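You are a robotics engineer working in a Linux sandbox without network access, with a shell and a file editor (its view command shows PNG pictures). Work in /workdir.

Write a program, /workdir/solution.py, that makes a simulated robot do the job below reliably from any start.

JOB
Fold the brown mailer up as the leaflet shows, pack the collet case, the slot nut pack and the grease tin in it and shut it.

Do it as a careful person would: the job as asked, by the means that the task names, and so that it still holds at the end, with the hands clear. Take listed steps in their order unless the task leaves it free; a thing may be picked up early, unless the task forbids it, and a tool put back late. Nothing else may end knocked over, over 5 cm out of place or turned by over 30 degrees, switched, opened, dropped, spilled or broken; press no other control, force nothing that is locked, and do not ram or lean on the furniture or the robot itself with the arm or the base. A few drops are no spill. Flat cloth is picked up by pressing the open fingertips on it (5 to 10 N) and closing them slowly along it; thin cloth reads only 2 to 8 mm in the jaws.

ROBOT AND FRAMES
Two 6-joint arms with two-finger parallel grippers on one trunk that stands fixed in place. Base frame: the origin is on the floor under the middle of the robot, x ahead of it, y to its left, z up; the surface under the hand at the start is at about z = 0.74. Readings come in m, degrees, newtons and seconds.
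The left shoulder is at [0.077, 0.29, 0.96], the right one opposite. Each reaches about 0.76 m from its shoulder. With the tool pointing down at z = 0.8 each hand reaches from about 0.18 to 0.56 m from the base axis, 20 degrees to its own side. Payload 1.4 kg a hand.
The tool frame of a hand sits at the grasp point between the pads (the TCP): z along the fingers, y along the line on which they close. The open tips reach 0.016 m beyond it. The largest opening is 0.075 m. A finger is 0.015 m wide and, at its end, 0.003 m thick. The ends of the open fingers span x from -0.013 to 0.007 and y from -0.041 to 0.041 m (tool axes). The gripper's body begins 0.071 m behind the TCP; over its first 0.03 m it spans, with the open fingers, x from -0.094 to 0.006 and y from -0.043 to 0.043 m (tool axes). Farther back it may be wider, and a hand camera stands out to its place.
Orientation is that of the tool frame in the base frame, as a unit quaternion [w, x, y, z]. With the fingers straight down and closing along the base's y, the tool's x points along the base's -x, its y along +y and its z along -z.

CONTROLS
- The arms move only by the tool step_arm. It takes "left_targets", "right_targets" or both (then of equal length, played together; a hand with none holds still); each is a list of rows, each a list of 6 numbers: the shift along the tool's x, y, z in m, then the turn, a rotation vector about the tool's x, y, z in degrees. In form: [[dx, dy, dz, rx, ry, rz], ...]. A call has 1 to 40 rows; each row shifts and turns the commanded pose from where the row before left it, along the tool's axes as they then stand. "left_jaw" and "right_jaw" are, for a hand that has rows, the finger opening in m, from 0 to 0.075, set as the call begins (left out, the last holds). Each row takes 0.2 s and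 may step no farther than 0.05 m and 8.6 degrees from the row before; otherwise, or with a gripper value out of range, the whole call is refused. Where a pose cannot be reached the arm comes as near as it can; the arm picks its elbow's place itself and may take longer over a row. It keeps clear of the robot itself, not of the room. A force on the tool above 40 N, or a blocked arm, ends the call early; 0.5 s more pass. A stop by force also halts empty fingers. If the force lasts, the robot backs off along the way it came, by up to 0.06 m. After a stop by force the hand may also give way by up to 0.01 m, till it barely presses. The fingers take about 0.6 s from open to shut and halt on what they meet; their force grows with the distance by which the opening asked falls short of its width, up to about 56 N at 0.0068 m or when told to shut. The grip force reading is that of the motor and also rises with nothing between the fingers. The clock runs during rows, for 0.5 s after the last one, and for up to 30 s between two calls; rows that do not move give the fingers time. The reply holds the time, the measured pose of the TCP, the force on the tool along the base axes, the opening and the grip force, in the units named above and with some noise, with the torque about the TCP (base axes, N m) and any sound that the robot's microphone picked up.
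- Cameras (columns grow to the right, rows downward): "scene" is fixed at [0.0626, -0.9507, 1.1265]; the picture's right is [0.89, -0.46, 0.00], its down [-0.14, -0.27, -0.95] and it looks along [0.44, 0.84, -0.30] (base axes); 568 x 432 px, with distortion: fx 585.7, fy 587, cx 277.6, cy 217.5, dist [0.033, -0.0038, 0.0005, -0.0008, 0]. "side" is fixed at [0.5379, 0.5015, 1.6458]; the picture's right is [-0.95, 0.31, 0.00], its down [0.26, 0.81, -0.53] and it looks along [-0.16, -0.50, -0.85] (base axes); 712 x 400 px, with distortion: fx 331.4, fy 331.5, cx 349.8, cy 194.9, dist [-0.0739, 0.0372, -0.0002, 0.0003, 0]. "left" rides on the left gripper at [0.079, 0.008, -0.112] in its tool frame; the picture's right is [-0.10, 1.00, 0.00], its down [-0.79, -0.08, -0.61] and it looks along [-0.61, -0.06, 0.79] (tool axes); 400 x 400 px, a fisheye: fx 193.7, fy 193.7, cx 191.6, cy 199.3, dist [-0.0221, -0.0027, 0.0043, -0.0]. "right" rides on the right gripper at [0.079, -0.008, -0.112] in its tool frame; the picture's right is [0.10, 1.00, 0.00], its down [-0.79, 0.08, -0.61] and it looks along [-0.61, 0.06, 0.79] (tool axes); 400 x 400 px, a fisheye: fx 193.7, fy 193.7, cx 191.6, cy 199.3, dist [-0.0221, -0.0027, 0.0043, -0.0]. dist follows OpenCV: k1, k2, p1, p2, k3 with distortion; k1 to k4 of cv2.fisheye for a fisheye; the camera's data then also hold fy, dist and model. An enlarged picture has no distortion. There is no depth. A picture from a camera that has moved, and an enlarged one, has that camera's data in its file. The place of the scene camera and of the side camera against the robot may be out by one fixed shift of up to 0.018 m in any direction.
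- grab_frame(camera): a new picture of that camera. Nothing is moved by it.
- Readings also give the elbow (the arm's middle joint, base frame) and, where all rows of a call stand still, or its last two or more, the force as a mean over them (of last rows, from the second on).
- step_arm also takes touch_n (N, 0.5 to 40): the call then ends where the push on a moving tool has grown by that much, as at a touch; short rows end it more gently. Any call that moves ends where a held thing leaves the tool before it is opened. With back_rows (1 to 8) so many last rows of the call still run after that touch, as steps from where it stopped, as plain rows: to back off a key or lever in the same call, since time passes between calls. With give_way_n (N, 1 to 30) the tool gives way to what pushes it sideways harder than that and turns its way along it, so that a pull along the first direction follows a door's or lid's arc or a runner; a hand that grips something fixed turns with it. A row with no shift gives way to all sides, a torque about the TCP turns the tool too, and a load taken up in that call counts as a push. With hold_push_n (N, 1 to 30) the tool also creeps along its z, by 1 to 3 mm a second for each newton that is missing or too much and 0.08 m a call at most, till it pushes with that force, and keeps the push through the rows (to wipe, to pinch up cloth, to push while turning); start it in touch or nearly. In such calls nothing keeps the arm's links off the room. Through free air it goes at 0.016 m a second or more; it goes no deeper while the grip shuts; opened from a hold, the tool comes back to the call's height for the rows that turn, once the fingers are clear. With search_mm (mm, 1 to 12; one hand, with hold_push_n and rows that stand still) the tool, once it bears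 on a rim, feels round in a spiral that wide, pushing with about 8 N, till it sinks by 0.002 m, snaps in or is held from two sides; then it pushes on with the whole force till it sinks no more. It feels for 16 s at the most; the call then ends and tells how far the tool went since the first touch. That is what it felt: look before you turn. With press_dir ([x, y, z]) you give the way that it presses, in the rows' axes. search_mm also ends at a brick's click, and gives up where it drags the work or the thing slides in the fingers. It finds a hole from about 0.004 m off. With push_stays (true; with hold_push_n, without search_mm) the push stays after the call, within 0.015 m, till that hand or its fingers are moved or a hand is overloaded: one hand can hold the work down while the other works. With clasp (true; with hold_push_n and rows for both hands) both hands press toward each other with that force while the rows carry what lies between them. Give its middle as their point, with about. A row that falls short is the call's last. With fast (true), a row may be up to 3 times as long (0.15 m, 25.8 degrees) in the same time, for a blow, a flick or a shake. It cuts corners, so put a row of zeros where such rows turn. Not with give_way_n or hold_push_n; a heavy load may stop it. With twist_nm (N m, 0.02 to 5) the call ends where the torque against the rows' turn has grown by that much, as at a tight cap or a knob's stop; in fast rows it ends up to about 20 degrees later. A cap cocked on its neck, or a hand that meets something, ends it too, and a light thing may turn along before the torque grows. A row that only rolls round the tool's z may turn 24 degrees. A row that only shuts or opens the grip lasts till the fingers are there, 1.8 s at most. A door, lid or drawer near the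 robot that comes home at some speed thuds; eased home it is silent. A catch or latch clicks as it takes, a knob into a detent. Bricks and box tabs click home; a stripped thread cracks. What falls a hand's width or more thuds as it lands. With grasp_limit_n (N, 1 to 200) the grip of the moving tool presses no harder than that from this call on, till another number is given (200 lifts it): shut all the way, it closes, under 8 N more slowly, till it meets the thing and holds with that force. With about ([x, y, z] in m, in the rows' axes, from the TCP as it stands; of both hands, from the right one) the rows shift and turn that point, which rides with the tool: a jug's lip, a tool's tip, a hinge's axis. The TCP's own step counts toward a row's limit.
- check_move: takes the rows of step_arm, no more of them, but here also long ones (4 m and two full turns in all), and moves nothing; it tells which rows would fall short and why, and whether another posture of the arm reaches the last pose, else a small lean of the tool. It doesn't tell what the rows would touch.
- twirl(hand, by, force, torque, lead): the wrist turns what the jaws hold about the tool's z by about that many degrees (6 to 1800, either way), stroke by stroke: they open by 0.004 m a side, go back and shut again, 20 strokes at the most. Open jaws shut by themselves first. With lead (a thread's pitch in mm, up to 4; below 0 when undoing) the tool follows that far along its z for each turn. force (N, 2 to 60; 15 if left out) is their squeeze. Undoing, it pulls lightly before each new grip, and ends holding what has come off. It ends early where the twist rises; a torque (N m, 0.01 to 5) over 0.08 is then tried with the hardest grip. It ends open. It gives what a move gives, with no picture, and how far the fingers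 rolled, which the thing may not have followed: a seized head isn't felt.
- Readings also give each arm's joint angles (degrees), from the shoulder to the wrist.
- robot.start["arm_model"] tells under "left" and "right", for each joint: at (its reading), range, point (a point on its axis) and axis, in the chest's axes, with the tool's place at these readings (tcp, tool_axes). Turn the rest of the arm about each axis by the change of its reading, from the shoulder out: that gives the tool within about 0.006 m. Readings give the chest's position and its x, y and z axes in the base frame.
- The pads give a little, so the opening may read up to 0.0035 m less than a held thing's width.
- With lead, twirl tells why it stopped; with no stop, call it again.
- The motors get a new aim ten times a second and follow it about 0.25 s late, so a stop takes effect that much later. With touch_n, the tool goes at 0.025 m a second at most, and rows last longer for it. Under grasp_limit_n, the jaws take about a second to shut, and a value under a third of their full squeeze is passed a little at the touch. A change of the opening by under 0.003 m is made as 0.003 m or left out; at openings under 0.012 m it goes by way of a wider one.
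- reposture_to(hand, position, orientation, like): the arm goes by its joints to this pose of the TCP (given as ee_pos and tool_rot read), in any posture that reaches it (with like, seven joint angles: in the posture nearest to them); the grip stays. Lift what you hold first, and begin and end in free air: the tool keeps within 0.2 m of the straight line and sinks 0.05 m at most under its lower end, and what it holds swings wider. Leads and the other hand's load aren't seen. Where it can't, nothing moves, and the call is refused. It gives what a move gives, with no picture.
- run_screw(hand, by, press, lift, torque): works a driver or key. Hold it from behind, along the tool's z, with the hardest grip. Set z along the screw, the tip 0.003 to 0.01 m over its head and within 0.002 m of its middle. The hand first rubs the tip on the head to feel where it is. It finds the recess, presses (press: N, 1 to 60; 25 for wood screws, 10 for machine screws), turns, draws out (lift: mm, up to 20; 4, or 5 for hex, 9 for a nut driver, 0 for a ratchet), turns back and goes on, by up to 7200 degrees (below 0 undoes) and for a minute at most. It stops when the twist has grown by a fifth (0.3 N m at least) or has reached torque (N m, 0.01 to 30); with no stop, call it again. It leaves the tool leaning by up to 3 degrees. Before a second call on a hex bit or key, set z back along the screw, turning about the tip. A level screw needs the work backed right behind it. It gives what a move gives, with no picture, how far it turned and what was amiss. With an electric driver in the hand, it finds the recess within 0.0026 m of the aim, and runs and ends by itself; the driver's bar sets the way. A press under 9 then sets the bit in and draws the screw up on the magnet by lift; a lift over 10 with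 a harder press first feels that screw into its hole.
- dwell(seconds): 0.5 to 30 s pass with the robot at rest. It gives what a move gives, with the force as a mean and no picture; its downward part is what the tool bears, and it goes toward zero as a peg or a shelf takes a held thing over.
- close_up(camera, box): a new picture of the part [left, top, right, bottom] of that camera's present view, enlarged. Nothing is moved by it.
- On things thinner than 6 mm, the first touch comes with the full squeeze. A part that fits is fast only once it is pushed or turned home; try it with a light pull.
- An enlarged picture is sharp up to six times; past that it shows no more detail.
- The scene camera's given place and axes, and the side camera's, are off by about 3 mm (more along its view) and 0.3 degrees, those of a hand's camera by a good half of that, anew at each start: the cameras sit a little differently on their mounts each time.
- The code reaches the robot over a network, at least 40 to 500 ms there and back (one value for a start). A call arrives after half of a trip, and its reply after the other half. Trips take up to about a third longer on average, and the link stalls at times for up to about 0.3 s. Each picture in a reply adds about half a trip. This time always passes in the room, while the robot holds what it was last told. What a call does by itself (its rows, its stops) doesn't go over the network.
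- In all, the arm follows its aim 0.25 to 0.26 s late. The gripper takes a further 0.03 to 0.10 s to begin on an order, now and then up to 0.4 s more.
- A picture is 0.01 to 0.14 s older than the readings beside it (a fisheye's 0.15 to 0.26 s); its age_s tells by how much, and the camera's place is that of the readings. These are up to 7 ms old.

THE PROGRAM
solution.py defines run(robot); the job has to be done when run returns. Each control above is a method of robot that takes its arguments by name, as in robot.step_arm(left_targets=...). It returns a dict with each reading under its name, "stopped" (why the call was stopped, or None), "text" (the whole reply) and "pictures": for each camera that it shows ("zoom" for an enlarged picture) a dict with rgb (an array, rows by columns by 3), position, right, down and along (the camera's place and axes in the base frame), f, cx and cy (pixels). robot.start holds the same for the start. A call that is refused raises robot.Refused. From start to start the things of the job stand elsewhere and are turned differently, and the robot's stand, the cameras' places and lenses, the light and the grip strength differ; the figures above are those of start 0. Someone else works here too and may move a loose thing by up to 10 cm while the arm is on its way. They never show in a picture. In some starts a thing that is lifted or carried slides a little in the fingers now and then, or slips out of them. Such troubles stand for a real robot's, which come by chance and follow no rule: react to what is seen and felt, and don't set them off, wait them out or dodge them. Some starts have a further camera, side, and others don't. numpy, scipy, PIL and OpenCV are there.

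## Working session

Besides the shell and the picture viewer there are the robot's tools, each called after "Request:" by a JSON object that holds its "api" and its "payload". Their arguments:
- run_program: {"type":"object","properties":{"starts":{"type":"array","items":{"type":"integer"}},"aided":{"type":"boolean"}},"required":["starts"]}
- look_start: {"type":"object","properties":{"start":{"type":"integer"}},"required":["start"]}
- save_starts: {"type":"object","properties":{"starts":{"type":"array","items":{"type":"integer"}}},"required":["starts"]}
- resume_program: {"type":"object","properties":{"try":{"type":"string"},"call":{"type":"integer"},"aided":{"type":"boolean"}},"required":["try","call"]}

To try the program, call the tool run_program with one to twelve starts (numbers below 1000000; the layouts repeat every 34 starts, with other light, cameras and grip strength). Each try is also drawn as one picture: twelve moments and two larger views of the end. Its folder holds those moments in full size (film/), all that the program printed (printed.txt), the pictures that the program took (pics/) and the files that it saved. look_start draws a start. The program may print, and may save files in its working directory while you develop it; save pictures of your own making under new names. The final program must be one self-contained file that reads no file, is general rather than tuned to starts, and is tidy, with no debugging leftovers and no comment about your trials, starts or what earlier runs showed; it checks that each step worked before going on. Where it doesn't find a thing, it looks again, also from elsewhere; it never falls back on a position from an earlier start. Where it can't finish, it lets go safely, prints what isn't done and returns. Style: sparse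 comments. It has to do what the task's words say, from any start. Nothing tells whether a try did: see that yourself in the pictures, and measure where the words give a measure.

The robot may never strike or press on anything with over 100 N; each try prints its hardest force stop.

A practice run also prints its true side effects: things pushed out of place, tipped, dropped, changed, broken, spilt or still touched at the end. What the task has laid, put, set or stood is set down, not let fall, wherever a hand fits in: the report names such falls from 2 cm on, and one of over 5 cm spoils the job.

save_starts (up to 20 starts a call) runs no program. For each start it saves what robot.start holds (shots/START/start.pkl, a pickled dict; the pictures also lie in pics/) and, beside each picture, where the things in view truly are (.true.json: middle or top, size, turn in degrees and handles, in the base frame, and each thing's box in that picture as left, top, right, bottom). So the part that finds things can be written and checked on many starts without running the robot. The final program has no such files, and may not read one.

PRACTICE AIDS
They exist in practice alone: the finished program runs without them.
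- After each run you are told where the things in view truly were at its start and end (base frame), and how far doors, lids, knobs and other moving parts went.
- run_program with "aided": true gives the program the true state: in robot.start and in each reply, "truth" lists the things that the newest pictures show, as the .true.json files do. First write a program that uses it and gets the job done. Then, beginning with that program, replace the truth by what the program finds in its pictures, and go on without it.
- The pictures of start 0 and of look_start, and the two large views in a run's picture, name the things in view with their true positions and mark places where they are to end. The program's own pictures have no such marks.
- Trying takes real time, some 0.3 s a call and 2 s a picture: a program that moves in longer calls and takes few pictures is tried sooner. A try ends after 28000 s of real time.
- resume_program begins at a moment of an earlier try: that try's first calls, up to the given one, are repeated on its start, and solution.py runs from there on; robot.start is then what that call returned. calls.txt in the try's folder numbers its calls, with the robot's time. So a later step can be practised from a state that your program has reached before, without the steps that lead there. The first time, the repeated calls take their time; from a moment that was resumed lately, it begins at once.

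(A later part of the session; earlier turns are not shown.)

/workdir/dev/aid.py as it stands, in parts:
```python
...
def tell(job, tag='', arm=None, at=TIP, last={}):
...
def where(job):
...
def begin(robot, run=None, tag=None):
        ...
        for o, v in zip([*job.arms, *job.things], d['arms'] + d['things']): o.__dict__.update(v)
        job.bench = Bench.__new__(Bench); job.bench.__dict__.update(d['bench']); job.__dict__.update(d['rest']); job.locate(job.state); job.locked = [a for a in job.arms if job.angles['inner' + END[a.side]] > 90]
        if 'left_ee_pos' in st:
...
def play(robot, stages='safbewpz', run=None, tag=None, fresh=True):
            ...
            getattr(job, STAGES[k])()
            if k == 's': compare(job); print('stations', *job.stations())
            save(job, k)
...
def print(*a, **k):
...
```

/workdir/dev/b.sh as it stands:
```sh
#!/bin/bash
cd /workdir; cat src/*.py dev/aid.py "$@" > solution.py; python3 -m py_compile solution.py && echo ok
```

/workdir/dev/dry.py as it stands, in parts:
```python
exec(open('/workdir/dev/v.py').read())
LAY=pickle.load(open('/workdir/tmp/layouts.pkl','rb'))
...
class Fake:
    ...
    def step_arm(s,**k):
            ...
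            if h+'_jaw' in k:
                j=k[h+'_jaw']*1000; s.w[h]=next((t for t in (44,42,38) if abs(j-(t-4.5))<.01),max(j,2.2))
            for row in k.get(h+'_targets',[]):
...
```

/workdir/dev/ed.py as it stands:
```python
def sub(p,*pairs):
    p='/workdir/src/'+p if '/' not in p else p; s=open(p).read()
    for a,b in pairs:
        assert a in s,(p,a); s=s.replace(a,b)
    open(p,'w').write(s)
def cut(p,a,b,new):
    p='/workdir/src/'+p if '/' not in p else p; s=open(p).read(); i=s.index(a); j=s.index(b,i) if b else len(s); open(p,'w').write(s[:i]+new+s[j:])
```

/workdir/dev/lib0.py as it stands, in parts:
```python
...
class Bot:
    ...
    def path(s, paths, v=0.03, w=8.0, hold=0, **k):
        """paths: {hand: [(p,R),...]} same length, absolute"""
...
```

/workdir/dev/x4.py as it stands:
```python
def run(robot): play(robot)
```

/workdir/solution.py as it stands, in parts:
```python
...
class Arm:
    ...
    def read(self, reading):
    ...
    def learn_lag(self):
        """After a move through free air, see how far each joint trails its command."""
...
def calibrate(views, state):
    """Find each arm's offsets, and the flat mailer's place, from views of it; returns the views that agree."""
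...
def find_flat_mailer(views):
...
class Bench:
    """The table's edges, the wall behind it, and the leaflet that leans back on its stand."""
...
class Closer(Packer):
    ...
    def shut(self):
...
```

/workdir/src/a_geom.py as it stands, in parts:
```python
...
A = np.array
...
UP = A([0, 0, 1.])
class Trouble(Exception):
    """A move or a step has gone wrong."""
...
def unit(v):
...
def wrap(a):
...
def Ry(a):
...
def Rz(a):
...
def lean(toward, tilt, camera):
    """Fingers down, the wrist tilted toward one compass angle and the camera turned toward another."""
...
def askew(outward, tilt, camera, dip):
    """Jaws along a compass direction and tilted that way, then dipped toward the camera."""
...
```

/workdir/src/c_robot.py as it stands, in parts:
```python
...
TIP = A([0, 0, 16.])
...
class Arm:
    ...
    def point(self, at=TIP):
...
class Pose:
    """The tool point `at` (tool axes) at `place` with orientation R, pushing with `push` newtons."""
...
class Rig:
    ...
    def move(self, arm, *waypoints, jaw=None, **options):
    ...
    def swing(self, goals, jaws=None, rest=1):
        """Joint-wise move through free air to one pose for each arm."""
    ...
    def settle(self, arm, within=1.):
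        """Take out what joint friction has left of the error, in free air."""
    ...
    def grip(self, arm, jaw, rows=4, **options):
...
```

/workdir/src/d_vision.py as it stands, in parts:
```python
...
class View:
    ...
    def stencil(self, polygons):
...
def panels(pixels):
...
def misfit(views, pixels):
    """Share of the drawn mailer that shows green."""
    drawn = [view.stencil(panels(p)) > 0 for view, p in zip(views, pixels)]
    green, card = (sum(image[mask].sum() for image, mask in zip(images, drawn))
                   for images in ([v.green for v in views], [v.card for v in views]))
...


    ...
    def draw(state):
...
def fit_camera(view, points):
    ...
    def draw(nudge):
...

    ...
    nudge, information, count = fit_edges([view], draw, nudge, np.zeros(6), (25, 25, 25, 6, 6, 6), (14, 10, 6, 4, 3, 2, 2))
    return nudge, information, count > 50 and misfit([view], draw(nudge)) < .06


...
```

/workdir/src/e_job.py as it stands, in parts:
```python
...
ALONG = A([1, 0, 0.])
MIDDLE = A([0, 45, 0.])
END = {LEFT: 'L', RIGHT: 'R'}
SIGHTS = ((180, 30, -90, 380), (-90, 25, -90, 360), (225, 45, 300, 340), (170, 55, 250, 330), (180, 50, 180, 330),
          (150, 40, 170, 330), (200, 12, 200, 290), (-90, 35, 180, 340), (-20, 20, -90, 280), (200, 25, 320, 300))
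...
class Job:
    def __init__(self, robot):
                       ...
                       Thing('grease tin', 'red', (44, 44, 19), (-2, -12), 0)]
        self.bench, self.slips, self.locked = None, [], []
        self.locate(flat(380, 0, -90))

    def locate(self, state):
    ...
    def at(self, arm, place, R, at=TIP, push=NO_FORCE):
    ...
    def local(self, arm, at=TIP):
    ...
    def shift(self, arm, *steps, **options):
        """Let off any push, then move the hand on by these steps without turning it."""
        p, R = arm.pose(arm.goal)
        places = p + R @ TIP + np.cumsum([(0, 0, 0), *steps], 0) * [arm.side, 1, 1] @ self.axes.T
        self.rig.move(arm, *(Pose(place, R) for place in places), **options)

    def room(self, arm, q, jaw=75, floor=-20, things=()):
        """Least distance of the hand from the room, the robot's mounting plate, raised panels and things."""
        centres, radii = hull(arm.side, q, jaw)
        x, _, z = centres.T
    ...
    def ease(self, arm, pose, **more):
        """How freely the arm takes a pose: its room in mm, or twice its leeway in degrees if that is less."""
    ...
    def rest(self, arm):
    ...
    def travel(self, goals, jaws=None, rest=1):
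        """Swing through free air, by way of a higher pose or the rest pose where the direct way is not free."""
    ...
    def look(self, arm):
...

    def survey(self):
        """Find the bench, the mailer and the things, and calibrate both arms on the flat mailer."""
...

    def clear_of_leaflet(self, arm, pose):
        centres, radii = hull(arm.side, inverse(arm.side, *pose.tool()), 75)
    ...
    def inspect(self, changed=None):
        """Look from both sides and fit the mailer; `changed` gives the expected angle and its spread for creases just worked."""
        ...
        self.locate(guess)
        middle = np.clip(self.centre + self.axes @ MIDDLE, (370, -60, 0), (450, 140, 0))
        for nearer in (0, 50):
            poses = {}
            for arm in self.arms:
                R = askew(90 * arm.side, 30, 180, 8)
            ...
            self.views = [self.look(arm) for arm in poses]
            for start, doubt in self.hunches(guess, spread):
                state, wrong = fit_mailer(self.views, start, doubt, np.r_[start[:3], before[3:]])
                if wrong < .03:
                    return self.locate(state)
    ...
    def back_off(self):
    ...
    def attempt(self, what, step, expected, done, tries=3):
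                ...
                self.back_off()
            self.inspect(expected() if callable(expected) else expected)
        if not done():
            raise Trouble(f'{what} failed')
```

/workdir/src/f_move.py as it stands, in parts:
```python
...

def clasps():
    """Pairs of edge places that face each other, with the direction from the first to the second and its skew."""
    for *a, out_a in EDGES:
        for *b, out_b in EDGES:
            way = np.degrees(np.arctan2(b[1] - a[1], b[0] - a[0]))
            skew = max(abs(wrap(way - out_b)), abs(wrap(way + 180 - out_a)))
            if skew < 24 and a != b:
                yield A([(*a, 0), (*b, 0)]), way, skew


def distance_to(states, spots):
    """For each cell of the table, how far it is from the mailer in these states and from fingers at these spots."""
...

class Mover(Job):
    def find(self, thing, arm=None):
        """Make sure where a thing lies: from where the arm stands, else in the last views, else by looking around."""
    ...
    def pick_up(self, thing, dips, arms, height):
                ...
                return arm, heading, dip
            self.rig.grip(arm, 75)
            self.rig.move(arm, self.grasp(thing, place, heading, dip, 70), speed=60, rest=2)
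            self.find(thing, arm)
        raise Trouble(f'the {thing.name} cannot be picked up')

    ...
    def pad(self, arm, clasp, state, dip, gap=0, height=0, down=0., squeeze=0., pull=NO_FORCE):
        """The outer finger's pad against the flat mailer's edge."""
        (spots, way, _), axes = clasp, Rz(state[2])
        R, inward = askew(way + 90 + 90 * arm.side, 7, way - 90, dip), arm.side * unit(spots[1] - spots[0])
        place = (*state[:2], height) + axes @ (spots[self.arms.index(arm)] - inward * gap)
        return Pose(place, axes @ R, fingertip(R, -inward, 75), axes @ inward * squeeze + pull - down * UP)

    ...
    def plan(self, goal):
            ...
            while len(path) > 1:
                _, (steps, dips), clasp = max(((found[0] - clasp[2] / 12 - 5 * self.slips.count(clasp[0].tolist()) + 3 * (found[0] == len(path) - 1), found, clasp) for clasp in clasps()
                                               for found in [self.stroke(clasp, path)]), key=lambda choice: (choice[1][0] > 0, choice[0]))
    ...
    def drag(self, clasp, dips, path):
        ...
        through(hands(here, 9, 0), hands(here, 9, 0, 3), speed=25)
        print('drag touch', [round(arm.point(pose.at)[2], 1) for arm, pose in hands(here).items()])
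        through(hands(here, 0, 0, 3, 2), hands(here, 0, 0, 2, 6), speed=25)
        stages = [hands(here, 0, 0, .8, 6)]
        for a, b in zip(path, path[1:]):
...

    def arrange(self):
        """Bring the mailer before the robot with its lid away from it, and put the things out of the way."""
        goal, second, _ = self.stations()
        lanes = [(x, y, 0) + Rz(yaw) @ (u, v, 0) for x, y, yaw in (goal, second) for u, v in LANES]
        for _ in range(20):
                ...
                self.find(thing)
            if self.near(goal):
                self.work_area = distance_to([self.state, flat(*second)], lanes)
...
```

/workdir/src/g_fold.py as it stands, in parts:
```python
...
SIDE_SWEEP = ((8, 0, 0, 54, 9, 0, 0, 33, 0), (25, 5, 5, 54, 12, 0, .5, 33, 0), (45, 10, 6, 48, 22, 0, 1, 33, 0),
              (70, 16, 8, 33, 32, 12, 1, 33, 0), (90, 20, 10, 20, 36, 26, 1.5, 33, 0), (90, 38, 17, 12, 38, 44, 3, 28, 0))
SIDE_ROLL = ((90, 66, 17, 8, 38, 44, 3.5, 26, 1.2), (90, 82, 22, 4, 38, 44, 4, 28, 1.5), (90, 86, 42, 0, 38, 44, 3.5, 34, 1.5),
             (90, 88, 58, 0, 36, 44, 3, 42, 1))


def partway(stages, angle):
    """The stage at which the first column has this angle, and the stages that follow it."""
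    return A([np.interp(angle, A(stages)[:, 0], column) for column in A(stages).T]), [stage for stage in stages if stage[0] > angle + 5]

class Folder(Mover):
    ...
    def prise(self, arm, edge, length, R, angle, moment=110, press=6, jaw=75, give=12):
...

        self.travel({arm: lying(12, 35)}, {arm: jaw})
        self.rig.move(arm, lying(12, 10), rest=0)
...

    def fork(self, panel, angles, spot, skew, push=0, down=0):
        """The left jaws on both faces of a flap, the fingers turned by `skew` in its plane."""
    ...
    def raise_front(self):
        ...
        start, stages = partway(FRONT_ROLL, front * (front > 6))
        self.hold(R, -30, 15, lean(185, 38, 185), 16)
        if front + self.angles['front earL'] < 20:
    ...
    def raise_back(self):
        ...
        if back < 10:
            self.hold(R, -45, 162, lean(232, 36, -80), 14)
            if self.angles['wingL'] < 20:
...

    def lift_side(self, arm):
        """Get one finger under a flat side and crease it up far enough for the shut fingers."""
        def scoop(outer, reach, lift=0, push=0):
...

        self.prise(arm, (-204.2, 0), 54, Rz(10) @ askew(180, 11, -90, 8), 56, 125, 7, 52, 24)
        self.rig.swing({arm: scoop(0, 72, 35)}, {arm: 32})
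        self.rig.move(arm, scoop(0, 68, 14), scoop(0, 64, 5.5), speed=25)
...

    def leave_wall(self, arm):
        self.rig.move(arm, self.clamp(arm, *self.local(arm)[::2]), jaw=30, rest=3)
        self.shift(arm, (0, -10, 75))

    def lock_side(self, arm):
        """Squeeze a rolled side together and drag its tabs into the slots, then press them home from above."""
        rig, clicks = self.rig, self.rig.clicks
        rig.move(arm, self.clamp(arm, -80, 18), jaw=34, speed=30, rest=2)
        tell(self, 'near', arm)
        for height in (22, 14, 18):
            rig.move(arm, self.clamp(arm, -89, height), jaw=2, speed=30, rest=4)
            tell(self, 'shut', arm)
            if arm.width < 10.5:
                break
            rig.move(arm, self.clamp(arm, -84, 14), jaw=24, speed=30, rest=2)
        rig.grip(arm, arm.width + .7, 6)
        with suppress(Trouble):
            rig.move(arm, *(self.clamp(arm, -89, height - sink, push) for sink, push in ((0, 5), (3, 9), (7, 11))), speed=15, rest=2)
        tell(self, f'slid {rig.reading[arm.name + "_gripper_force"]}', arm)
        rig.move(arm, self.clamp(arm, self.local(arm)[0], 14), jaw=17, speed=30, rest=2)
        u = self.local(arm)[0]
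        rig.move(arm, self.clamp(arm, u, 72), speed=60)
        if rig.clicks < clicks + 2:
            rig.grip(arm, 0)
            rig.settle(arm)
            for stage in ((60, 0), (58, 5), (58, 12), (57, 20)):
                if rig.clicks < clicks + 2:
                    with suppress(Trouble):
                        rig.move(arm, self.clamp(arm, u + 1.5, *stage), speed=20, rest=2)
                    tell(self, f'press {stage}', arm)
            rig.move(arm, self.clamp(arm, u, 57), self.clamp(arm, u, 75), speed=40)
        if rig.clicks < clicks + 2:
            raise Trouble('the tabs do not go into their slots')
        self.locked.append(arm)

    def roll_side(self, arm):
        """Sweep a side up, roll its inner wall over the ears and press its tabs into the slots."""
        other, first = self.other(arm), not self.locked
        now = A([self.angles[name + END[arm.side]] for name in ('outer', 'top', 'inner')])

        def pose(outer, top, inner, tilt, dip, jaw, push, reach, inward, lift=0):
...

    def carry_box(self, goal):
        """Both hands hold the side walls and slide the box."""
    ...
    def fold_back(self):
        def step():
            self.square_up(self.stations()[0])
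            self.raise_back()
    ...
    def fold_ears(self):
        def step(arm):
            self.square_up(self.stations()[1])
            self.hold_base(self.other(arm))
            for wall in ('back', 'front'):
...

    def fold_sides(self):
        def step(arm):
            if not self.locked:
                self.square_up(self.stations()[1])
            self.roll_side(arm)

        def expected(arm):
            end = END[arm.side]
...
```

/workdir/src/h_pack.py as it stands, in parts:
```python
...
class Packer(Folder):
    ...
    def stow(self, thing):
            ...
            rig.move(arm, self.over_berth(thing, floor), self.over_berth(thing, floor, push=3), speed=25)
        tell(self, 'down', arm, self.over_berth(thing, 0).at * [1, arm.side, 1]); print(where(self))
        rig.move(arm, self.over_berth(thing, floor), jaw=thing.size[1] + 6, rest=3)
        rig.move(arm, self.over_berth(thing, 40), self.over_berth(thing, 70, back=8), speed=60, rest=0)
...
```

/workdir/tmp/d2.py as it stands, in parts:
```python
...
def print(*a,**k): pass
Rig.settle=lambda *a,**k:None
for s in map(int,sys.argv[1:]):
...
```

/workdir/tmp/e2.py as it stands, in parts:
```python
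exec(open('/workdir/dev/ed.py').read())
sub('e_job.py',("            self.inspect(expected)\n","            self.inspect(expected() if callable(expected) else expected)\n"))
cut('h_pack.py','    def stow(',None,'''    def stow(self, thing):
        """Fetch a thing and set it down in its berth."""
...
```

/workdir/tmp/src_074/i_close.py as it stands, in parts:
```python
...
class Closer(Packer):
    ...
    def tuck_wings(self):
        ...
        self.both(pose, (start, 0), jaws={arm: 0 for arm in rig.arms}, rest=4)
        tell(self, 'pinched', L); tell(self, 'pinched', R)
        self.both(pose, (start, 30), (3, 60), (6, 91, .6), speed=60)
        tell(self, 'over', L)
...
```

```bash
cd /workdir && cp -r src tmp/src_075 && cat > tmp/ed1.py <<'EOF'
import sys; sys.path.insert(0,'/workdir/dev')
from ed import *
sub('d_vision.py', ("""    drawn = [view.stencil(panels(p)) > 0 for view, p in zip(views, pixels)]
""", """    drawn = [cv2.erode(view.stencil(panels(p)), np.ones((4, 4))) > 0 for view, p in zip(views, pixels)]
"""), ("misfit([view], draw(nudge)) < .06", "misfit([view], draw(nudge)) < .04"))

sub('e_job.py', ("if wrong < .03:", "tell(self, f'fit {wrong:.3f}') if wrong > .008 else 0\n                if wrong < .015:"),
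("""        places = p + R @ TIP + np.cumsum([(0, 0, 0), *steps], 0) * [arm.side, 1, 1] @ self.axes.T
        self.rig.move(arm, *(Pose(place, R) for place in places), **options)
""", """        places = p + R @ TIP + np.cumsum([(0, 0, 0), *steps], 0) * [arm.side, 1, 1] @ self.axes.T
        if arm.push.any():
            with suppress(Trouble):
                self.rig.move(arm, Pose(places[0], R), rest=0)
        self.rig.move(arm, *(Pose(place, R) for place in places[1:]), **options)
"""),
("self.bench, self.slips, self.locked = None, [], []", "self.bench, self.stations, self.slips, self.locked = None, (), [], []"),
("""            self.inspect(expected() if callable(expected) else expected)
""", """            self.inspect(expected)
"""))

cut('f_move.py', 'def clasps():', 'def distance_to', '''def clasps():
    """Pairs of edge places that face each other, with the direction from the first to the second and the edges' own."""
    for *a, out_a in EDGES:
        for *b, out_b in EDGES:
            way = np.degrees(np.arctan2(b[1] - a[1], b[0] - a[0]))
            skews = wrap(A([out_a + 180, out_b]) - way)
            if abs(skews).max() < 24 and a != b:
                yield A([(*a, 0), (*b, 0)]), way, skews


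''')
sub('f_move.py', ("""class Mover(Job):
""", '''class Station:
    """Where the mailer may lie for a step: ranges of x and y, and spheres round it (u, v, z, radius) that must clear the room."""

    def __init__(self, bench, xs, ys, outposts, wish):
        self.bench, self.outposts = bench, A(outposts, float)
        self.xs, self.ys = np.maximum(xs, bench.near + 85), np.minimum(ys, bench.left - 250)
        places = [A([x, y, -90]) for x in np.linspace(*self.xs, 5) for y in np.linspace(*self.ys, 12)]
        self.goal = max(places, key=lambda place: self.room(place) - np.linalg.norm((place[:2] - wish[:2]) * (.3, .06)))

    def room(self, state):
        centres = self.outposts[:, :3] @ Rz(state[2]).T + (*state[:2], 0)
        return min((self.bench.room(centres) - self.outposts[:, 3]).min(), 22)

    def suits(self, state):
        x, y, yaw = state[:3]
        return (self.xs[0] - 5 < x < self.xs[1] + 9 and self.ys[0] - 18 < y < self.ys[1] + 10 and abs(yaw + 90) < 4.5
                and self.room(state) > self.room(self.goal) - 9)


class Mover(Job):
'''),
("""        (spots, way, _), axes = clasp, Rz(state[2])
        R, inward = askew(way + 90 + 90 * arm.side, 7, way - 90, dip), arm.side * unit(spots[1] - spots[0])
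        place = (*state[:2], height) + axes @ (spots[self.arms.index(arm)] - inward * gap)
""", """        (spots, way, skews), axes, k = clasp, Rz(state[2]), self.arms.index(arm)
        R, inward = Rz(skews[k]) @ askew(way + 90 + 90 * arm.side, 7, way - 90, dip), arm.side * unit(spots[1] - spots[0])
        place = (*state[:2], height) + axes @ (spots[k] - inward * gap)
"""),
("found[0] - clasp[2] / 12", "found[0] - abs(clasp[2]).max() / 10"),
("""        print('drag touch', [round(arm.point(pose.at)[2], 1) for arm, pose in hands(here).items()])
""", ""))
cut('f_move.py', "        stages = [hands(here, 0, 0, .8, 6)]", "    def arrange(self):", '''        for k, (a, b) in enumerate(zip(path, path[1:])):
            tips = [arm.point(pose.at) for arm, pose in hands(a).items()]
            tell(self, f'span {np.linalg.norm(tips[1] - tips[0]) - np.linalg.norm(clasp[0][1] - clasp[0][0]):.0f} z {tips[0][2]:.1f} {tips[1][2]:.1f}') if k < 2 else 0
            if np.linalg.norm(tips[1] - tips[0]) < np.linalg.norm(clasp[0][1] - clasp[0][0]) - 32:
                raise Trouble('a finger slips off the edge')
            steps = (*(b - a)[:2], 0) + clasp[0] @ (Rz(b[2]) - Rz(a[2])).T
            through(hands(b, 0, 0, 1, 6, pulls=[.8 * step / (np.linalg.norm(step) + 2) for step in steps]), speed=60, rest=0)
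            self.locate(np.r_[b, self.state[3:]])
        through(hands(end, 0, 0, .8, 5), hands(end, 0, 2, 0, 1), hands(end, 10, 4), hands(end, 14, 45), speed=50)

    def choose_stations(self):
        """Where the mailer is to lie while its long walls are raised, for its ears and sides, and for packing."""
        first = Station(self.bench, (376, 388), (20, 75), ((126, 202, 86, 22), (235, 60, 20, 10), (140, 105, 0, 5), (77, 257, 0, 0)), (384, 35))
        second = Station(self.bench, (362, 386), (20, 135), ((274, 85, 58, 22), (304, 37, 47, 22), (326, 22, 41, 22)), first.goal)
        third = Station(self.bench, (390, 394), (20, 70), ((228, 23, 72, 22), (283, 73, 176, 26)), (392, 35))
        self.stations = first, second, third

    def square_up(self, station):
        """Slide the mailer, one or both long walls raised, by the ends of its flat sides."""
        def slide():
            count = 2 + int(np.linalg.norm((self.state[:3] - station.goal) / (25, 25, 7)))
            self.drag((A([(-204.2, 0, 0), (204.2, 0, 0)]), 0, (0, 0)), (3, 3), np.linspace(self.state[:3], station.goal, count))

        if all(abs(self.angles['outer' + end]) + abs(self.angles['top' + end] + self.angles['inner' + end]) < 7 for end in 'LR'):
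            with suppress(Trouble):
                self.attempt('squaring the mailer up', slide, None, lambda: station.suits(self.state), 2)

''')
sub('f_move.py', ("""        goal, second, _ = self.stations()
""", """        self.choose_stations()
        goal, second = (station.goal for station in self.stations[:2])
"""), ("if self.near(goal):", "if self.stations[0].suits(self.state):"))

sub('g_fold.py', ("(90, 38, 17, 12, 38, 44, 3, 28, 0))", "(90, 38, 17, 12, 38, 50, 3, 28, 0))"),
("""SIDE_ROLL = ((90, 66, 17, 8, 38, 44, 3.5, 26, 1.2), (90, 82, 22, 4, 38, 44, 4, 28, 1.5), (90, 86, 42, 0, 38, 44, 3.5, 34, 1.5),
             (90, 88, 58, 0, 36, 44, 3, 42, 1))""", """SIDE_ROLL = ((90, 66, 17, 8, 38, 60, 3.5, 26, 1.2), (90, 82, 22, 4, 38, 60, 4, 28, 1.5), (90, 86, 42, 0, 38, 60, 3.5, 34, 1.5),
             (90, 88, 58, 0, 36, 56, 3, 42, 1))"""),
("self.hold(R, -30, 15, lean(185, 38, 185), 16)", "self.hold(R, -30, 15, lean(185, 38, 185), 14)"),
("self.hold(R, -45, 162, lean(232, 36, -80), 14)", "self.hold(R, -45, 162, lean(232, 36, -80), 12)"),
("self.square_up(self.stations()[0])", "self.square_up(self.stations[0])"),
("""            self.square_up(self.stations()[1])
            self.hold_base""", """            self.square_up(self.stations[1])
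            self.hold_base"""))
cut('g_fold.py', "        self.travel({arm: lying(12, 35)}", "    def fork(", '''        def lift(angles):
            self.rig.move(arm, *(arc(a, length, press, moment / length * min(1, a / give)) for a in angles), speed=40)
            along, _, up = self.local(arm, at) - crease
            tell(self, f'prised {np.degrees(np.arctan2(up, -along)):.0f} r{np.hypot(along, up):.0f}/{length}', arm, at)
            return np.degrees(np.arctan2(up, -along)), np.hypot(along, up)

        self.travel({arm: lying(12, 35)}, {arm: jaw})
        for _ in range(3):
            self.rig.move(arm, lying(12, 10), rest=0)
            self.rig.move(arm, lying(12), lying(11, 0, 0, 3.5), lying(0, 0, 2, 3.5), lying(0, 0, press + 1, 3), speed=25)
            now, radius = lift((8, 16, 24))
            if radius > length - 13:
                break
            self.rig.move(arm, arc(35, radius), lying(12, 35), speed=50)
        else:
            raise Trouble('the finger slips off the edge')
        now, radius = lift(np.arange(32, angle + 1, 8))
        self.rig.move(arm, arc(now - 3), arc(now - 10, length + 16), arc(now - 10, length + 36), speed=40)
        tell(self, 'let go')
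        if now > angle + 12:
            raise Trouble('the finger slips off the edge')

''')
cut('g_fold.py', "        self.prise(arm, (-204.2, 0), 54", "        self.rig.swing({arm: scoop(0, 72, 35)}", '''        if self.side_angles(arm).sum() < 12:
            self.prise(arm, (-204.2, 0), 54, Rz(10) @ askew(180, 11, -90, 8), 56, 125, 7, 52, 24)
''')
sub('g_fold.py', ("        self.rig.swing({arm: scoop(0, 72, 35)}, {arm: 32})", "        self.travel({arm: scoop(0, 72, 35)}, {arm: 32})"),
("""    def lift_side(self, arm):
""", '''    def side_angles(self, arm):
        """How far a side's outer wall is raised, and how far its inner wall is bent against that."""
        outer, top, inner = (self.angles[name + END[arm.side]] for name in SIDE)
        return A([outer, top + inner])

    def lift_side(self, arm):
'''), ("""

def partway(""", """SIDE = 'outer', 'top', 'inner'


def partway("""))
cut('g_fold.py', "    def leave_wall(self, arm):", "    def carry_box(", '''    def leave_wall(self, arm):
        self.shift(arm, UP)
        self.rig.grip(arm, 30, 3)
        self.shift(arm, (0, -10, 75))

    def lock_side(self, arm):
        """Squeeze a rolled side together and drag its tabs into the slots, then press them home from above."""
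        def on_top(height, push=0):
            return self.at(arm, (u, 2, height), lean(225, 15, 180), TIP, -push * UP)

        rig, clicks = self.rig, self.rig.clicks + 2
        rig.move(arm, self.clamp(arm, -80, 18), jaw=34, speed=30, rest=2)
        for height in (22, 14, 18):
            rig.move(arm, self.clamp(arm, -89, height), jaw=2, speed=30, rest=4)
            tell(self, 'shut', arm)
            if arm.width < 10.5:
                break
            rig.move(arm, self.clamp(arm, -84, 14), jaw=24, speed=30, rest=2)
        if not 7 < arm.width < 10.5:
            raise Trouble('the side wall is not between the fingers')
        rig.grip(arm, arm.width + .7, 6)
        with suppress(Trouble):
            rig.move(arm, *(self.clamp(arm, -89, height - sink, push) for sink, push in ((0, 5), (3, 9), (5, 11))), speed=15, rest=2)
        tell(self, f'slid {rig.reading[arm.name + "_gripper_force"]}', arm)
        self.shift(arm, UP * 6, rest=2)
        u = self.local(arm)[0]
        rig.grip(arm, 17, 3)
        rig.move(arm, self.clamp(arm, u, 72), speed=60)
        if rig.clicks < clicks:
            rig.move(arm, on_top(72), jaw=0)
            rig.settle(arm)
            for stage in ((59, 0), (58, 5), (57, 11), (57, 18), (57, 25)):
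                if rig.clicks < clicks and self.local(arm)[2] > 47:
                    with suppress(Trouble):
                        rig.move(arm, on_top(*stage), speed=20, rest=2)
                    tell(self, f'press {stage}', arm)
            self.shift(arm, (-5, -5, 30))
        if rig.clicks < clicks:
            raise Trouble('the tabs do not go into their slots')
        self.locked.append(arm)

    def roll_side(self, arm, expected):
        """Sweep a side up, roll its inner wall over the ears and lock it; `expected` follows how far it has got."""
        other, first, end = self.other(arm), not self.locked, END[arm.side]
        raised, bent = self.side_angles(arm)

        def reached(*angles):
            expected.update(zip((name + end for name in SIDE), angles))

        def pose(outer, top, inner, tilt, dip, jaw, push, reach, inward, lift=0):
            R = Rz(np.interp(outer, (25, 70), (24, 0))) @ Ry(-tilt) @ askew(180, 0, -90, dip)
            pose = self.on_side(arm, outer, max(top, (bent - inner) * (raised > 25)), inner, R, jaw, push, reach, lift)
            pose.push += self.axes @ ALONG * arm.side * inward
            return pose

        def through(stages):
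            for stage in stages:
                self.rig.move(arm, pose(*stage), jaw=stage[5], speed=50, rest=0)
            tell(self, f'{stage}', arm, pose(*stage).at * [1, arm.side, 1])

        expected.update({'back': (80, 6), 'front': (82, 6)} if first else {})
        reached((raised, 10), (self.angles['top' + end], 12), (self.angles['inner' + end], 2))
        if first:
            self.square_up(self.stations[1])
        else:
            self.hold_wall(other)
        if bent > 105:
            self.travel({arm: self.clamp(arm, -85, 95)}, {arm: 64})
        else:
            if first:
                self.hold_base(other)
            if raised > 25:
                start, stages = partway(SIDE_SWEEP[:-1], raised)
                self.travel({arm: pose(*start[:6], 0, 33, 0, -35)}, {arm: start[5]})
                through([start, *stages, SIDE_SWEEP[-1]])
            else:
                self.lift_side(arm)
                through([(8, 0, 0, 54, 9, 0, 0, 70, 0), *SIDE_SWEEP])
            reached((52, 15), (35, 20), (12, 2))
            if first:
                self.leave_base(other)
        if first:
            self.rig.swing({other: self.hook(other, -165, 118)}, {other: 75})
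            self.rig.move(other, self.hook(other, -108, 118), self.hook(other, -108, 52), speed=60)
            tell(self, 'hooked', other)
        if bent > 105:
            self.rig.move(arm, self.clamp(arm, -85, 22), speed=40)
        else:
            through(SIDE_ROLL)
        reached((80, 12), (72, 12), (85, 25))
        self.lock_side(arm)
        reached((90, 2), (81, 0), (99, 0))
        expected.update({'back': (88, 4), 'front': (88, 4), 'front ear' + end: (90, 0), 'back ear' + end: (90, 0)})
        if first:
            self.rig.move(other, self.hook(other, -108, 80), self.hook(other, -175, 80), speed=60)
        else:
            self.leave_wall(other)
        tell(self, 'out')

''')
cut('g_fold.py', "    def fold_sides(self):", None, '''    def fold_sides(self):
        for arm in (self.right, self.left):
            expected = {}
            self.attempt('rolling a side wall in', lambda: self.roll_side(arm, expected), expected, lambda: arm in self.locked, 5)
        with suppress(Trouble):
            self.attempt('squaring the box up', lambda: self.carry_box(self.stations[2].goal), None, lambda: self.stations[2].suits(self.state), 2)
''')
sub('h_pack.py', ("""            self.rig.grip(arm, 75)
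            self.shift(arm, UP * 30)
            return self.find(thing, arm)
""", """            with suppress(Trouble):
                rig.move(arm, self.over_berth(thing, 80, -190 * arm.side, 12), speed=60)
            self.put_down(arm, thing, DIP)
            return self.find(thing, arm)
"""), ("; print(where(self))", ""), ("            print(where(self))\n", "            tell(self, str(where(self)))\n"))
sub('i_close.py', ("tell(self, 'pinched', L); tell(self, 'pinched', R)", "tell(self, 'pinched', L)\n        tell(self, 'pinched', R)"))
sub('dev/aid.py', ("print('stations', *job.stations())", "job.choose_stations(); print('stations', *(s.goal for s in job.stations))"),
 ("job.locate(job.state); job.locked", "job.locate(job.state); job.choose_stations(); job.locked"))
EOF
python3 tmp/ed1.py && sed -i "s/Rig.settle=lambda/Folder.lock_side_=0; Rig.settle=lambda/" tmp/d2.py && sed -i "s/max(j,2.2))/8.7 if abs(j-2)<.01 else max(j,2.2))/" dev/dry.py && dev/b.sh dev/x4.py && python3 tmp/d2.py 9 1 8 23
```

```text
ok
9 [392.  34.] 250 [ 515. -210.] tuck_flap:plateL=15 n302 3s
1 [392.  34.] 150 [ 374. -330.] tuck_flap:plateL=15 stow:plateR=15 n301 3s
8 [392.  70.] 150 [ 402. -189.] raise_back:leafR=5 n334 4s
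23 [392.  34.] 300 [ 567. -192.] tuck_flap:plateL=15 n325 5s
```

```bash
cd /workdir && cat > tmp/ed2.py <<'EOF'
import sys; sys.path.insert(0,'/workdir/dev')
from ed import *
cut('e_job.py', "    def survey(self):", "    def clear_of_leaflet", '''    def tour(self, arm):
        """Views of the flat mailer from as many postures of one arm as the room allows."""
        target, views = np.clip(self.centre + self.axes @ MIDDLE, (330, -50, 0), (430, 120, 0)), []
        for sight in SIGHTS:
            poses = (self.sight(arm, target + step, *sight) for step in ((0, 0, 0), (-40, 0, 0), (40, 0, 0), (0, 60, 0), (-40, 60, 0), (-80, 30, 0)))
            pose = next((pose for pose in poses if self.ease(arm, pose, floor=40) > 18 and self.clear_of_leaflet(arm, pose)), None)
            if pose:
                with suppress(Trouble):
                    self.travel({arm: pose}, rest=2)
                    arm.learn_lag()
                    views.append(self.look(arm))
        self.travel({arm: self.rest(arm)})
        return views

    def look_from_both_sides(self, nearer=0):
        middle, poses = np.clip(self.centre + self.axes @ MIDDLE, (370, -60, 0), (450, 140, 0)), {}
        for arm in self.arms:
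            R = askew(90 * arm.side, 30, 180, 8)
            choice = [Pose(middle + (x - nearer, arm.side * 205, 190), R) for x in (25, 0, -25, -50)]
            poses[arm] = max(choice, key=lambda pose: min(self.ease(arm, pose), 20))
        self.travel(poses, {arm: 75 for arm in poses}, rest=2)
        return [self.look(arm) for arm in poses]

    def survey(self):
        """Find the bench and the mailer, and calibrate both arms on the flat mailer."""
        self.bench = Bench(self.views)
        for tries_left in (2, 1, 0):
            self.locate(find_flat_mailer(self.views))
            self.travel({arm: self.rest(arm) for arm in self.arms}, {arm: 75 for arm in self.arms})
            self.views += self.tour(self.left) + self.tour(self.right) + self.look_from_both_sides()
            state = self.state.copy()
            good = calibrate(self.views, state)
            tell(self, f'good {[int(view in good) for view in self.views]}')
            # The last look of the left hand agrees only if the mailer has lain still all along.
            if min(sum(view.arm is arm for view in good) for arm in self.arms) > 3 and (self.views[-2] in good or not tries_left):
                self.locate(state)
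                self.bench = Bench(self.views)
                return
            for arm in self.arms:
                arm.fix = np.zeros(18)
            self.views = self.look_from_both_sides(40)
        raise Trouble('the flat mailer is not seen well enough to calibrate the arms')

''')
cut('e_job.py', "        middle = np.clip(self.centre + self.axes @ MIDDLE, (370, -60, 0), (450, 140, 0))\n        for nearer", "            for start, doubt in", '''        for nearer in (0, 50):
            self.views = self.look_from_both_sides(nearer)
''')
open('/workdir/src/j_main.py','w').write('''

def run(robot):
    job = Closer(robot)
    steps = {'finding the mailer': job.survey, 'bringing it into place': job.arrange, 'raising the front wall': job.fold_front,
             'raising the back wall': job.fold_back, 'folding the ears in': job.fold_ears, 'rolling the side walls in': job.fold_sides,
             'packing the things': job.pack, 'shutting the lid': job.shut}
    try:
        for what, step in list(steps.items()):
            step()
            del steps[what]
        print('The mailer is folded, packed and shut.')
    except (Trouble, robot.Refused) as trouble:
        print(f'Stopped: {trouble}. Not done: {", ".join(steps)}.')
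        with suppress(Trouble, robot.Refused):
            job.back_off()
''')
EOF
python3 tmp/ed2.py && cat > dev/strip.py <<'EOF'
import glob, re
s = ''.join(open(f).read() for f in sorted(glob.glob('/workdir/src/*.py')))
s = ''.join(l for l in s.splitlines(True) if not re.match(r'\s*tell\(', l))
assert 'tell(' not in s
open('/workdir/solution.py', 'w').write(s); compile(s, 'solution.py', 'exec'); print('final', s.count('\n'), 'lines')
EOF
python3 dev/strip.py && dev/b.sh dev/x4.py
```

```text
final 1713 lines
ok
```

Request:
{"api": "run_program", "payload": {"starts": [36,37,38,40,41,44,46,47,56,59,73,79], "aided": true}}

```text
start 36: the program ran to its end; ended at 582 s after 261 calls; force stops 0; side effects: mailer left dust is still touched; picture: runs/076_start36/film.png
truly, at the start (base frame, m): brown mailer middle [0.283, -0.072, 0.741], turned -112.0 degrees; collet case middle [0.224, -0.449, 0.75], turned -112.0 degrees; brown mailer inside top [0.287, -0.074, 0.743], turned -112.0 degrees; slot nut pack middle [0.312, -0.319, 0.751], turned -54.0 degrees; grease tin middle [0.291, 0.329, 0.749], turned 121.0 degrees; brown mailer left front ear middle [0.252, 0.063, 0.741], turned to -0.0 degrees (shut 90.0, open 0.0); brown mailer left outer wall middle [0.328, 0.039, 0.741], turned to -0.0 degrees (shut 90.0, open 0.0); brown mailer left wall top middle [0.339, 0.067, 0.741], turned to 0.0 degrees (shut 90.0, open 0.0); brown mailer front wall middle [0.209, -0.042, 0.741], turned to 0.0 degrees (shut 90.0, open 0.0); brown mailer left inner wall middle [0.35, 0.094, 0.741], turned to 0.0 degrees (shut 90.0, open 0.0); brown mailer left back ear middle [0.399, 0.004, 0.741], turned to 0.0 degrees (shut 90.0, open 0.0); brown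 mailer back wall middle [0.358, -0.102, 0.741], turned to -0.0 degrees (shut 90.0, open 0.0); brown mailer right inner wall middle [0.217, -0.238, 0.741], turned to 0.0 degrees (shut 90.0, open 0.0); brown mailer right back ear middle [0.315, -0.207, 0.741], turned to 0.0 degrees (shut 90.0, open 0.0); brown mailer right wall top middle [0.227, -0.211, 0.741], turned to 0.0 degrees (shut 90.0, open 0.0); brown mailer right outer wall middle [0.239, -0.184, 0.741], turned to -0.0 degrees (shut 90.0, open 0.0)
truly, at the end (base frame, m): brown mailer middle [0.289, -0.214, 0.741], turned 46.0 degrees; collet case middle [0.224, -0.449, 0.75], turned -112.0 degrees; brown mailer inside top [0.286, -0.211, 0.743], turned 46.0 degrees; slot nut pack middle [0.312, -0.319, 0.751], turned -54.0 degrees; grease tin middle [0.291, 0.329, 0.749], turned 121.0 degrees; brown mailer tuck flap middle [0.251, -0.178, 0.921], turned to 1.1 degrees (shut 90.0, open 0.0); brown mailer front wall middle [0.331, -0.254, 0.767], turned to 80.9 degrees (shut 90.0, open 0.0); brown mailer right inner wall middle [0.362, -0.138, 0.798], turned to 68.0 degrees (shut 90.0, open 0.0); brown mailer right front ear middle [0.378, -0.171, 0.77], turned to 83.3 degrees (shut 90.0, open 0.0); brown mailer lid middle [0.247, -0.174, 0.846], turned to 11.9 degrees (shut 90.0, open 0.0); brown mailer right lid wing middle [0.317, -0.101, 0.847], turned to 0.5 degrees (shut 90.0, open 0.0); brown mailer right wall top middle [0.378, -0.121, 0.784], turned to 40.2 degrees (shut 90.0, open 0.0); brown mailer right outer wall middle [0.366, -0.134, 0.761], turned to 47.7 degrees (shut 90.0, open 0.0); brown mailer left front ear middle [0.25, -0.304, 0.77], turned to 85.1 degrees (shut 90.0, open 0.0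); brown mailer right back ear middle [0.329, -0.122, 0.77], turned to 79.4 degrees (shut 90.0, open 0.0); brown mailer left lid wing middle [0.178, -0.247, 0.847], turned to 2.6 degrees (shut 90.0, open 0.0)
truly, parts that move: brown mailer left front ear turns from 90 (shut) to 0 (open) degrees: -0 at the start, -0.4 to 145.1 on the way, 85.1 at the end; brown mailer left outer wall turns from 90 (shut) to 0 (open) degrees: -0 at the start, -0.1 to 1.9 on the way, 1.9 at the end; brown mailer left wall top turns from 90 (shut) to 0 (open) degrees: 0 at the start, 0 to 1.3 on the way, 0.7 at the end; brown mailer front wall turns from 90 (shut) to 0 (open) degrees: 0 at the start, 0 to 137.8 on the way, 80.9 at the end; brown mailer left inner wall turns from 90 (shut) to 0 (open) degrees: 0 at the start, 0 to 1.4 on the way, 0.8 at the end; brown mailer left back ear turns from 90 (shut) to 0 (open) degrees: 0 at the start, -3.9 to 135.2 on the way, 79 at the end; brown mailer back wall turns from 90 (shut) to 0 (open) degrees: -0 at the start, -0 to 90.8 on the way, 84.7 at the end; brown mailer right inner wall turns from 90 (shut) to 0 (open) degrees: 0 at the start, 0 to 115.6 on the way, 68 at the end
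[261] seen [ 277.7 -216.5   44.9] err [-11.3  -2.5  -1.2] topR=40/50 innerR=68/40
FAILED Trouble('rolling a side wall in failed') [('fold_sides', 1605), ('attempt', 919)]
[261]  | 289,-214 y46.1 t0 back=82 beR=79

start 37: the program ran to its end; ended at 1011 s after 493 calls; force stops 0; side effects: none; picture: runs/076_start37/film.png
truly, at the start (base frame, m): brown mailer middle [0.487, -0.063, 0.741], turned -45.0 degrees; collet case middle [0.449, -0.235, 0.75], turned 55.0 degrees; brown mailer inside top [0.49, -0.06, 0.743], turned -45.0 degrees; slot nut pack middle [0.445, -0.448, 0.751], turned 28.0 degrees; grease tin middle [0.465, 0.199, 0.749], turned -141.0 degrees; brown mailer left inner wall middle [0.361, 0.063, 0.741], turned to 0.0 degrees (shut 90.0, open 0.0); brown mailer left wall top middle [0.381, 0.043, 0.741], turned to 0.0 degrees (shut 90.0, open 0.0); brown mailer left outer wall middle [0.402, 0.022, 0.741], turned to -0.0 degrees (shut 90.0, open 0.0); brown mailer left front ear middle [0.351, -0.039, 0.741], turned to -0.0 degrees (shut 90.0, open 0.0); brown mailer left back ear middle [0.463, 0.073, 0.741], turned to 0.0 degrees (shut 90.0, open 0.0); brown mailer left lid wing middle [0.529, 0.122, 0.741], turned to 0.0 degrees (shut 90.0, open 0.0); brown mailer front wall middle [0.43, -0.12, 0.741], turned to 0.0 degrees (shut 90.0, open 0.0); brown mailer back wall middle [0.544, -0.006, 0.741], turned to -0.0 degrees (shut 90.0, open 0.0); brown mailer lid middle [0.6, 0.049, 0.741], turned to -0.0 degrees (shut 90.0, open 0.0); brown mailer right front ear middle [0.511, -0.2, 0.741], turned to -0.0 degrees (shut 90.0, open 0.0); brown mailer tuck flap middle [0.653, 0.103, 0.741], turned to -0.0 degrees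 (shut 90.0, open 0.0)
truly, at the end (base frame, m): brown mailer middle [0.398, 0.02, 0.741], turned -86.0 degrees; collet case middle [0.394, -0.313, 0.75], turned -1.0 degrees; brown mailer inside top [0.402, 0.021, 0.743], turned -86.0 degrees; slot nut pack middle [0.445, -0.448, 0.751], turned 28.0 degrees; grease tin middle [0.539, 0.306, 0.749], turned -139.0 degrees; brown mailer right lid wing middle [0.457, -0.077, 0.848], turned to 0.9 degrees (shut 90.0, open 0.0); brown mailer left lid wing middle [0.444, 0.125, 0.848], turned to 2.6 degrees (shut 90.0, open 0.0); brown mailer right wall top middle [0.403, -0.07, 0.795], turned to 78.4 degrees (shut 90.0, open 0.0); brown mailer left wall top middle [0.392, 0.11, 0.795], turned to 85.9 degrees (shut 90.0, open 0.0); brown mailer tuck flap middle [0.451, 0.024, 0.922], turned to 0.1 degrees (shut 90.0, open 0.0); brown mailer right back ear middle [0.434, -0.068, 0.767], turned to 89.5 degrees (shut 90.0, open 0.0); brown mailer right outer wall middle [0.403, -0.073, 0.768], turned to 89.6 degrees (shut 90.0, open 0.0); brown mailer right inner wall middle [0.403, -0.066, 0.77], turned to 100.7 degrees (shut 90.0, open 0.0); brown mailer left back ear middle [0.423, 0.112, 0.767], turned to 89.5 degrees (shut 90.0, open 0.0); brown mailer left outer wall middle [0.392, 0.114, 0.768], turned to 89.5 degrees (shut 90.0, open 0.0); brown mailer right front ear middle [0.372, -0.071, 0.767], turned to 89.5 degrees (shut 90.0, open 0.0)
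truly, parts that move: brown mailer left inner wall turns from 90 (shut) to 0 (open) degrees: 0 at the start, 0 to 106.8 on the way, 93.3 at the end; brown mailer left wall top turns from 90 (shut) to 0 (open) degrees: 0 at the start, -0.1 to 98.1 on the way, 85.9 at the end; brown mailer left outer wall turns from 90 (shut) to 0 (open) degrees: -0 at the start, -0.8 to 90.5 on the way, 89.5 at the end; brown mailer left front ear turns from 90 (shut) to 0 (open) degrees: -0 at the start, -4.5 to 141.4 on the way, 89.5 at the end; brown mailer left back ear turns from 90 (shut) to 0 (open) degrees: 0 at the start, -3.6 to 135.6 on the way, 89.5 at the end; brown mailer left lid wing turns from 90 (shut) to 0 (open) degrees: 0 at the start, -6.1 to 33.1 on the way, 2.6 at the end; brown mailer front wall turns from 90 (shut) to 0 (open) degrees: 0 at the start, 0 to 139.1 on the way, 89.5 at the end; brown mailer back wall turns from 90 (shut) to 0 (open) degrees: -0 at the start, -0.4 to 89.7 on the way, 89.7 at the end
[493] seen [400.2  21.4 -85.8] err [2.2 1.4 0.7] lid=1/4 beL=90/79 topL=86/52
FAILED Trouble('rolling a side wall in failed') [('fold_sides', 1605), ('attempt', 919)]
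[493]  | 398,20 y-86.5 t0

start 38: the program ran to its end; ended at 98 s after 57 calls; force stops 0; side effects: none; picture: runs/076_start38/film.png
truly, at the start (base frame, m): brown mailer middle [0.405, 0.03, 0.741], turned 28.0 degrees; collet case middle [0.373, -0.226, 0.75], turned 2.0 degrees; brown mailer inside top [0.403, 0.033, 0.743], turned 28.0 degrees; slot nut pack middle [0.225, -0.219, 0.751], turned 157.0 degrees; grease tin middle [0.266, 0.38, 0.749], turned -174.0 degrees; brown mailer left inner wall middle [0.246, -0.054, 0.741], turned to 0.0 degrees (shut 90.0, open 0.0); brown mailer left wall top middle [0.272, -0.041, 0.741], turned to 0.0 degrees (shut 90.0, open 0.0); brown mailer left outer wall middle [0.299, -0.027, 0.741], turned to -0.0 degrees (shut 90.0, open 0.0); brown mailer left front ear middle [0.342, -0.093, 0.741], turned to -0.0 degrees (shut 90.0, open 0.0); brown mailer lid middle [0.33, 0.171, 0.741], turned to -0.0 degrees (shut 90.0, open 0.0); brown mailer left lid wing middle [0.24, 0.124, 0.741], turned to 0.0 degrees (shut 90.0, open 0.0); brown mailer tuck flap middle [0.294, 0.237, 0.741], turned to -0.0 degrees (shut 90.0, open 0.0); brown mailer back wall middle [0.367, 0.101, 0.741], turned to -0.0 degrees (shut 90.0, open 0.0); brown mailer left back ear middle [0.267, 0.046, 0.741], turned to 0.0 degrees (shut 90.0, open 0.0); brown mailer right lid wing middle [0.418, 0.219, 0.741], turned to 0.0 degrees (shut 90.0, open 0.0); brown mailer right back ear middle [0.467, 0.153, 0.741], turned to 0.0 degrees (shut 90.0, open 0.0)
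truly, at the end (base frame, m): brown mailer middle [0.381, 0.009, 0.742], turned -28.0 degrees; collet case middle [0.373, -0.226, 0.75], turned 2.0 degrees; brown mailer inside top [0.383, 0.012, 0.743], turned -28.0 degrees; slot nut pack middle [0.225, -0.219, 0.751], turned 157.0 degrees; grease tin middle [0.266, 0.38, 0.749], turned -174.0 degrees; brown mailer tuck flap middle [0.493, 0.215, 0.742], turned to -0.0 degrees (shut 90.0, open 0.0); brown mailer right front ear middle [0.444, -0.115, 0.742], turned to 0.0 degrees (shut 90.0, open 0.0); brown mailer left lid wing middle [0.368, 0.198, 0.742], turned to 0.0 degrees (shut 90.0, open 0.0); brown mailer front wall middle [0.343, -0.062, 0.742], turned to -0.1 degrees (shut 90.0, open 0.0); brown mailer lid middle [0.457, 0.149, 0.741], turned to 0.0 degrees (shut 90.0, open 0.0); brown mailer right outer wall middle [0.487, -0.048, 0.742], turned to 0.0 degrees (shut 90.0, open 0.0); brown mailer right wall top middle [0.513, -0.062, 0.742], turned to 0.0 degrees (shut 90.0, open 0.0); brown mailer left back ear middle [0.319, 0.132, 0.742], turned to 0.0 degrees (shut 90.0, open 0.0); brown mailer right inner wall middle [0.539, -0.076, 0.742], turned to -0.0 degrees (shut 90.0, open 0.0); brown mailer back wall middle [0.42, 0.08, 0.742], turned to -0.0 degrees (shut 90.0, open 0.0); brown mailer right lid wing middle [0.546, 0.102, 0.742], turned to 0.0 degrees (shut 90.0, open 0.0)
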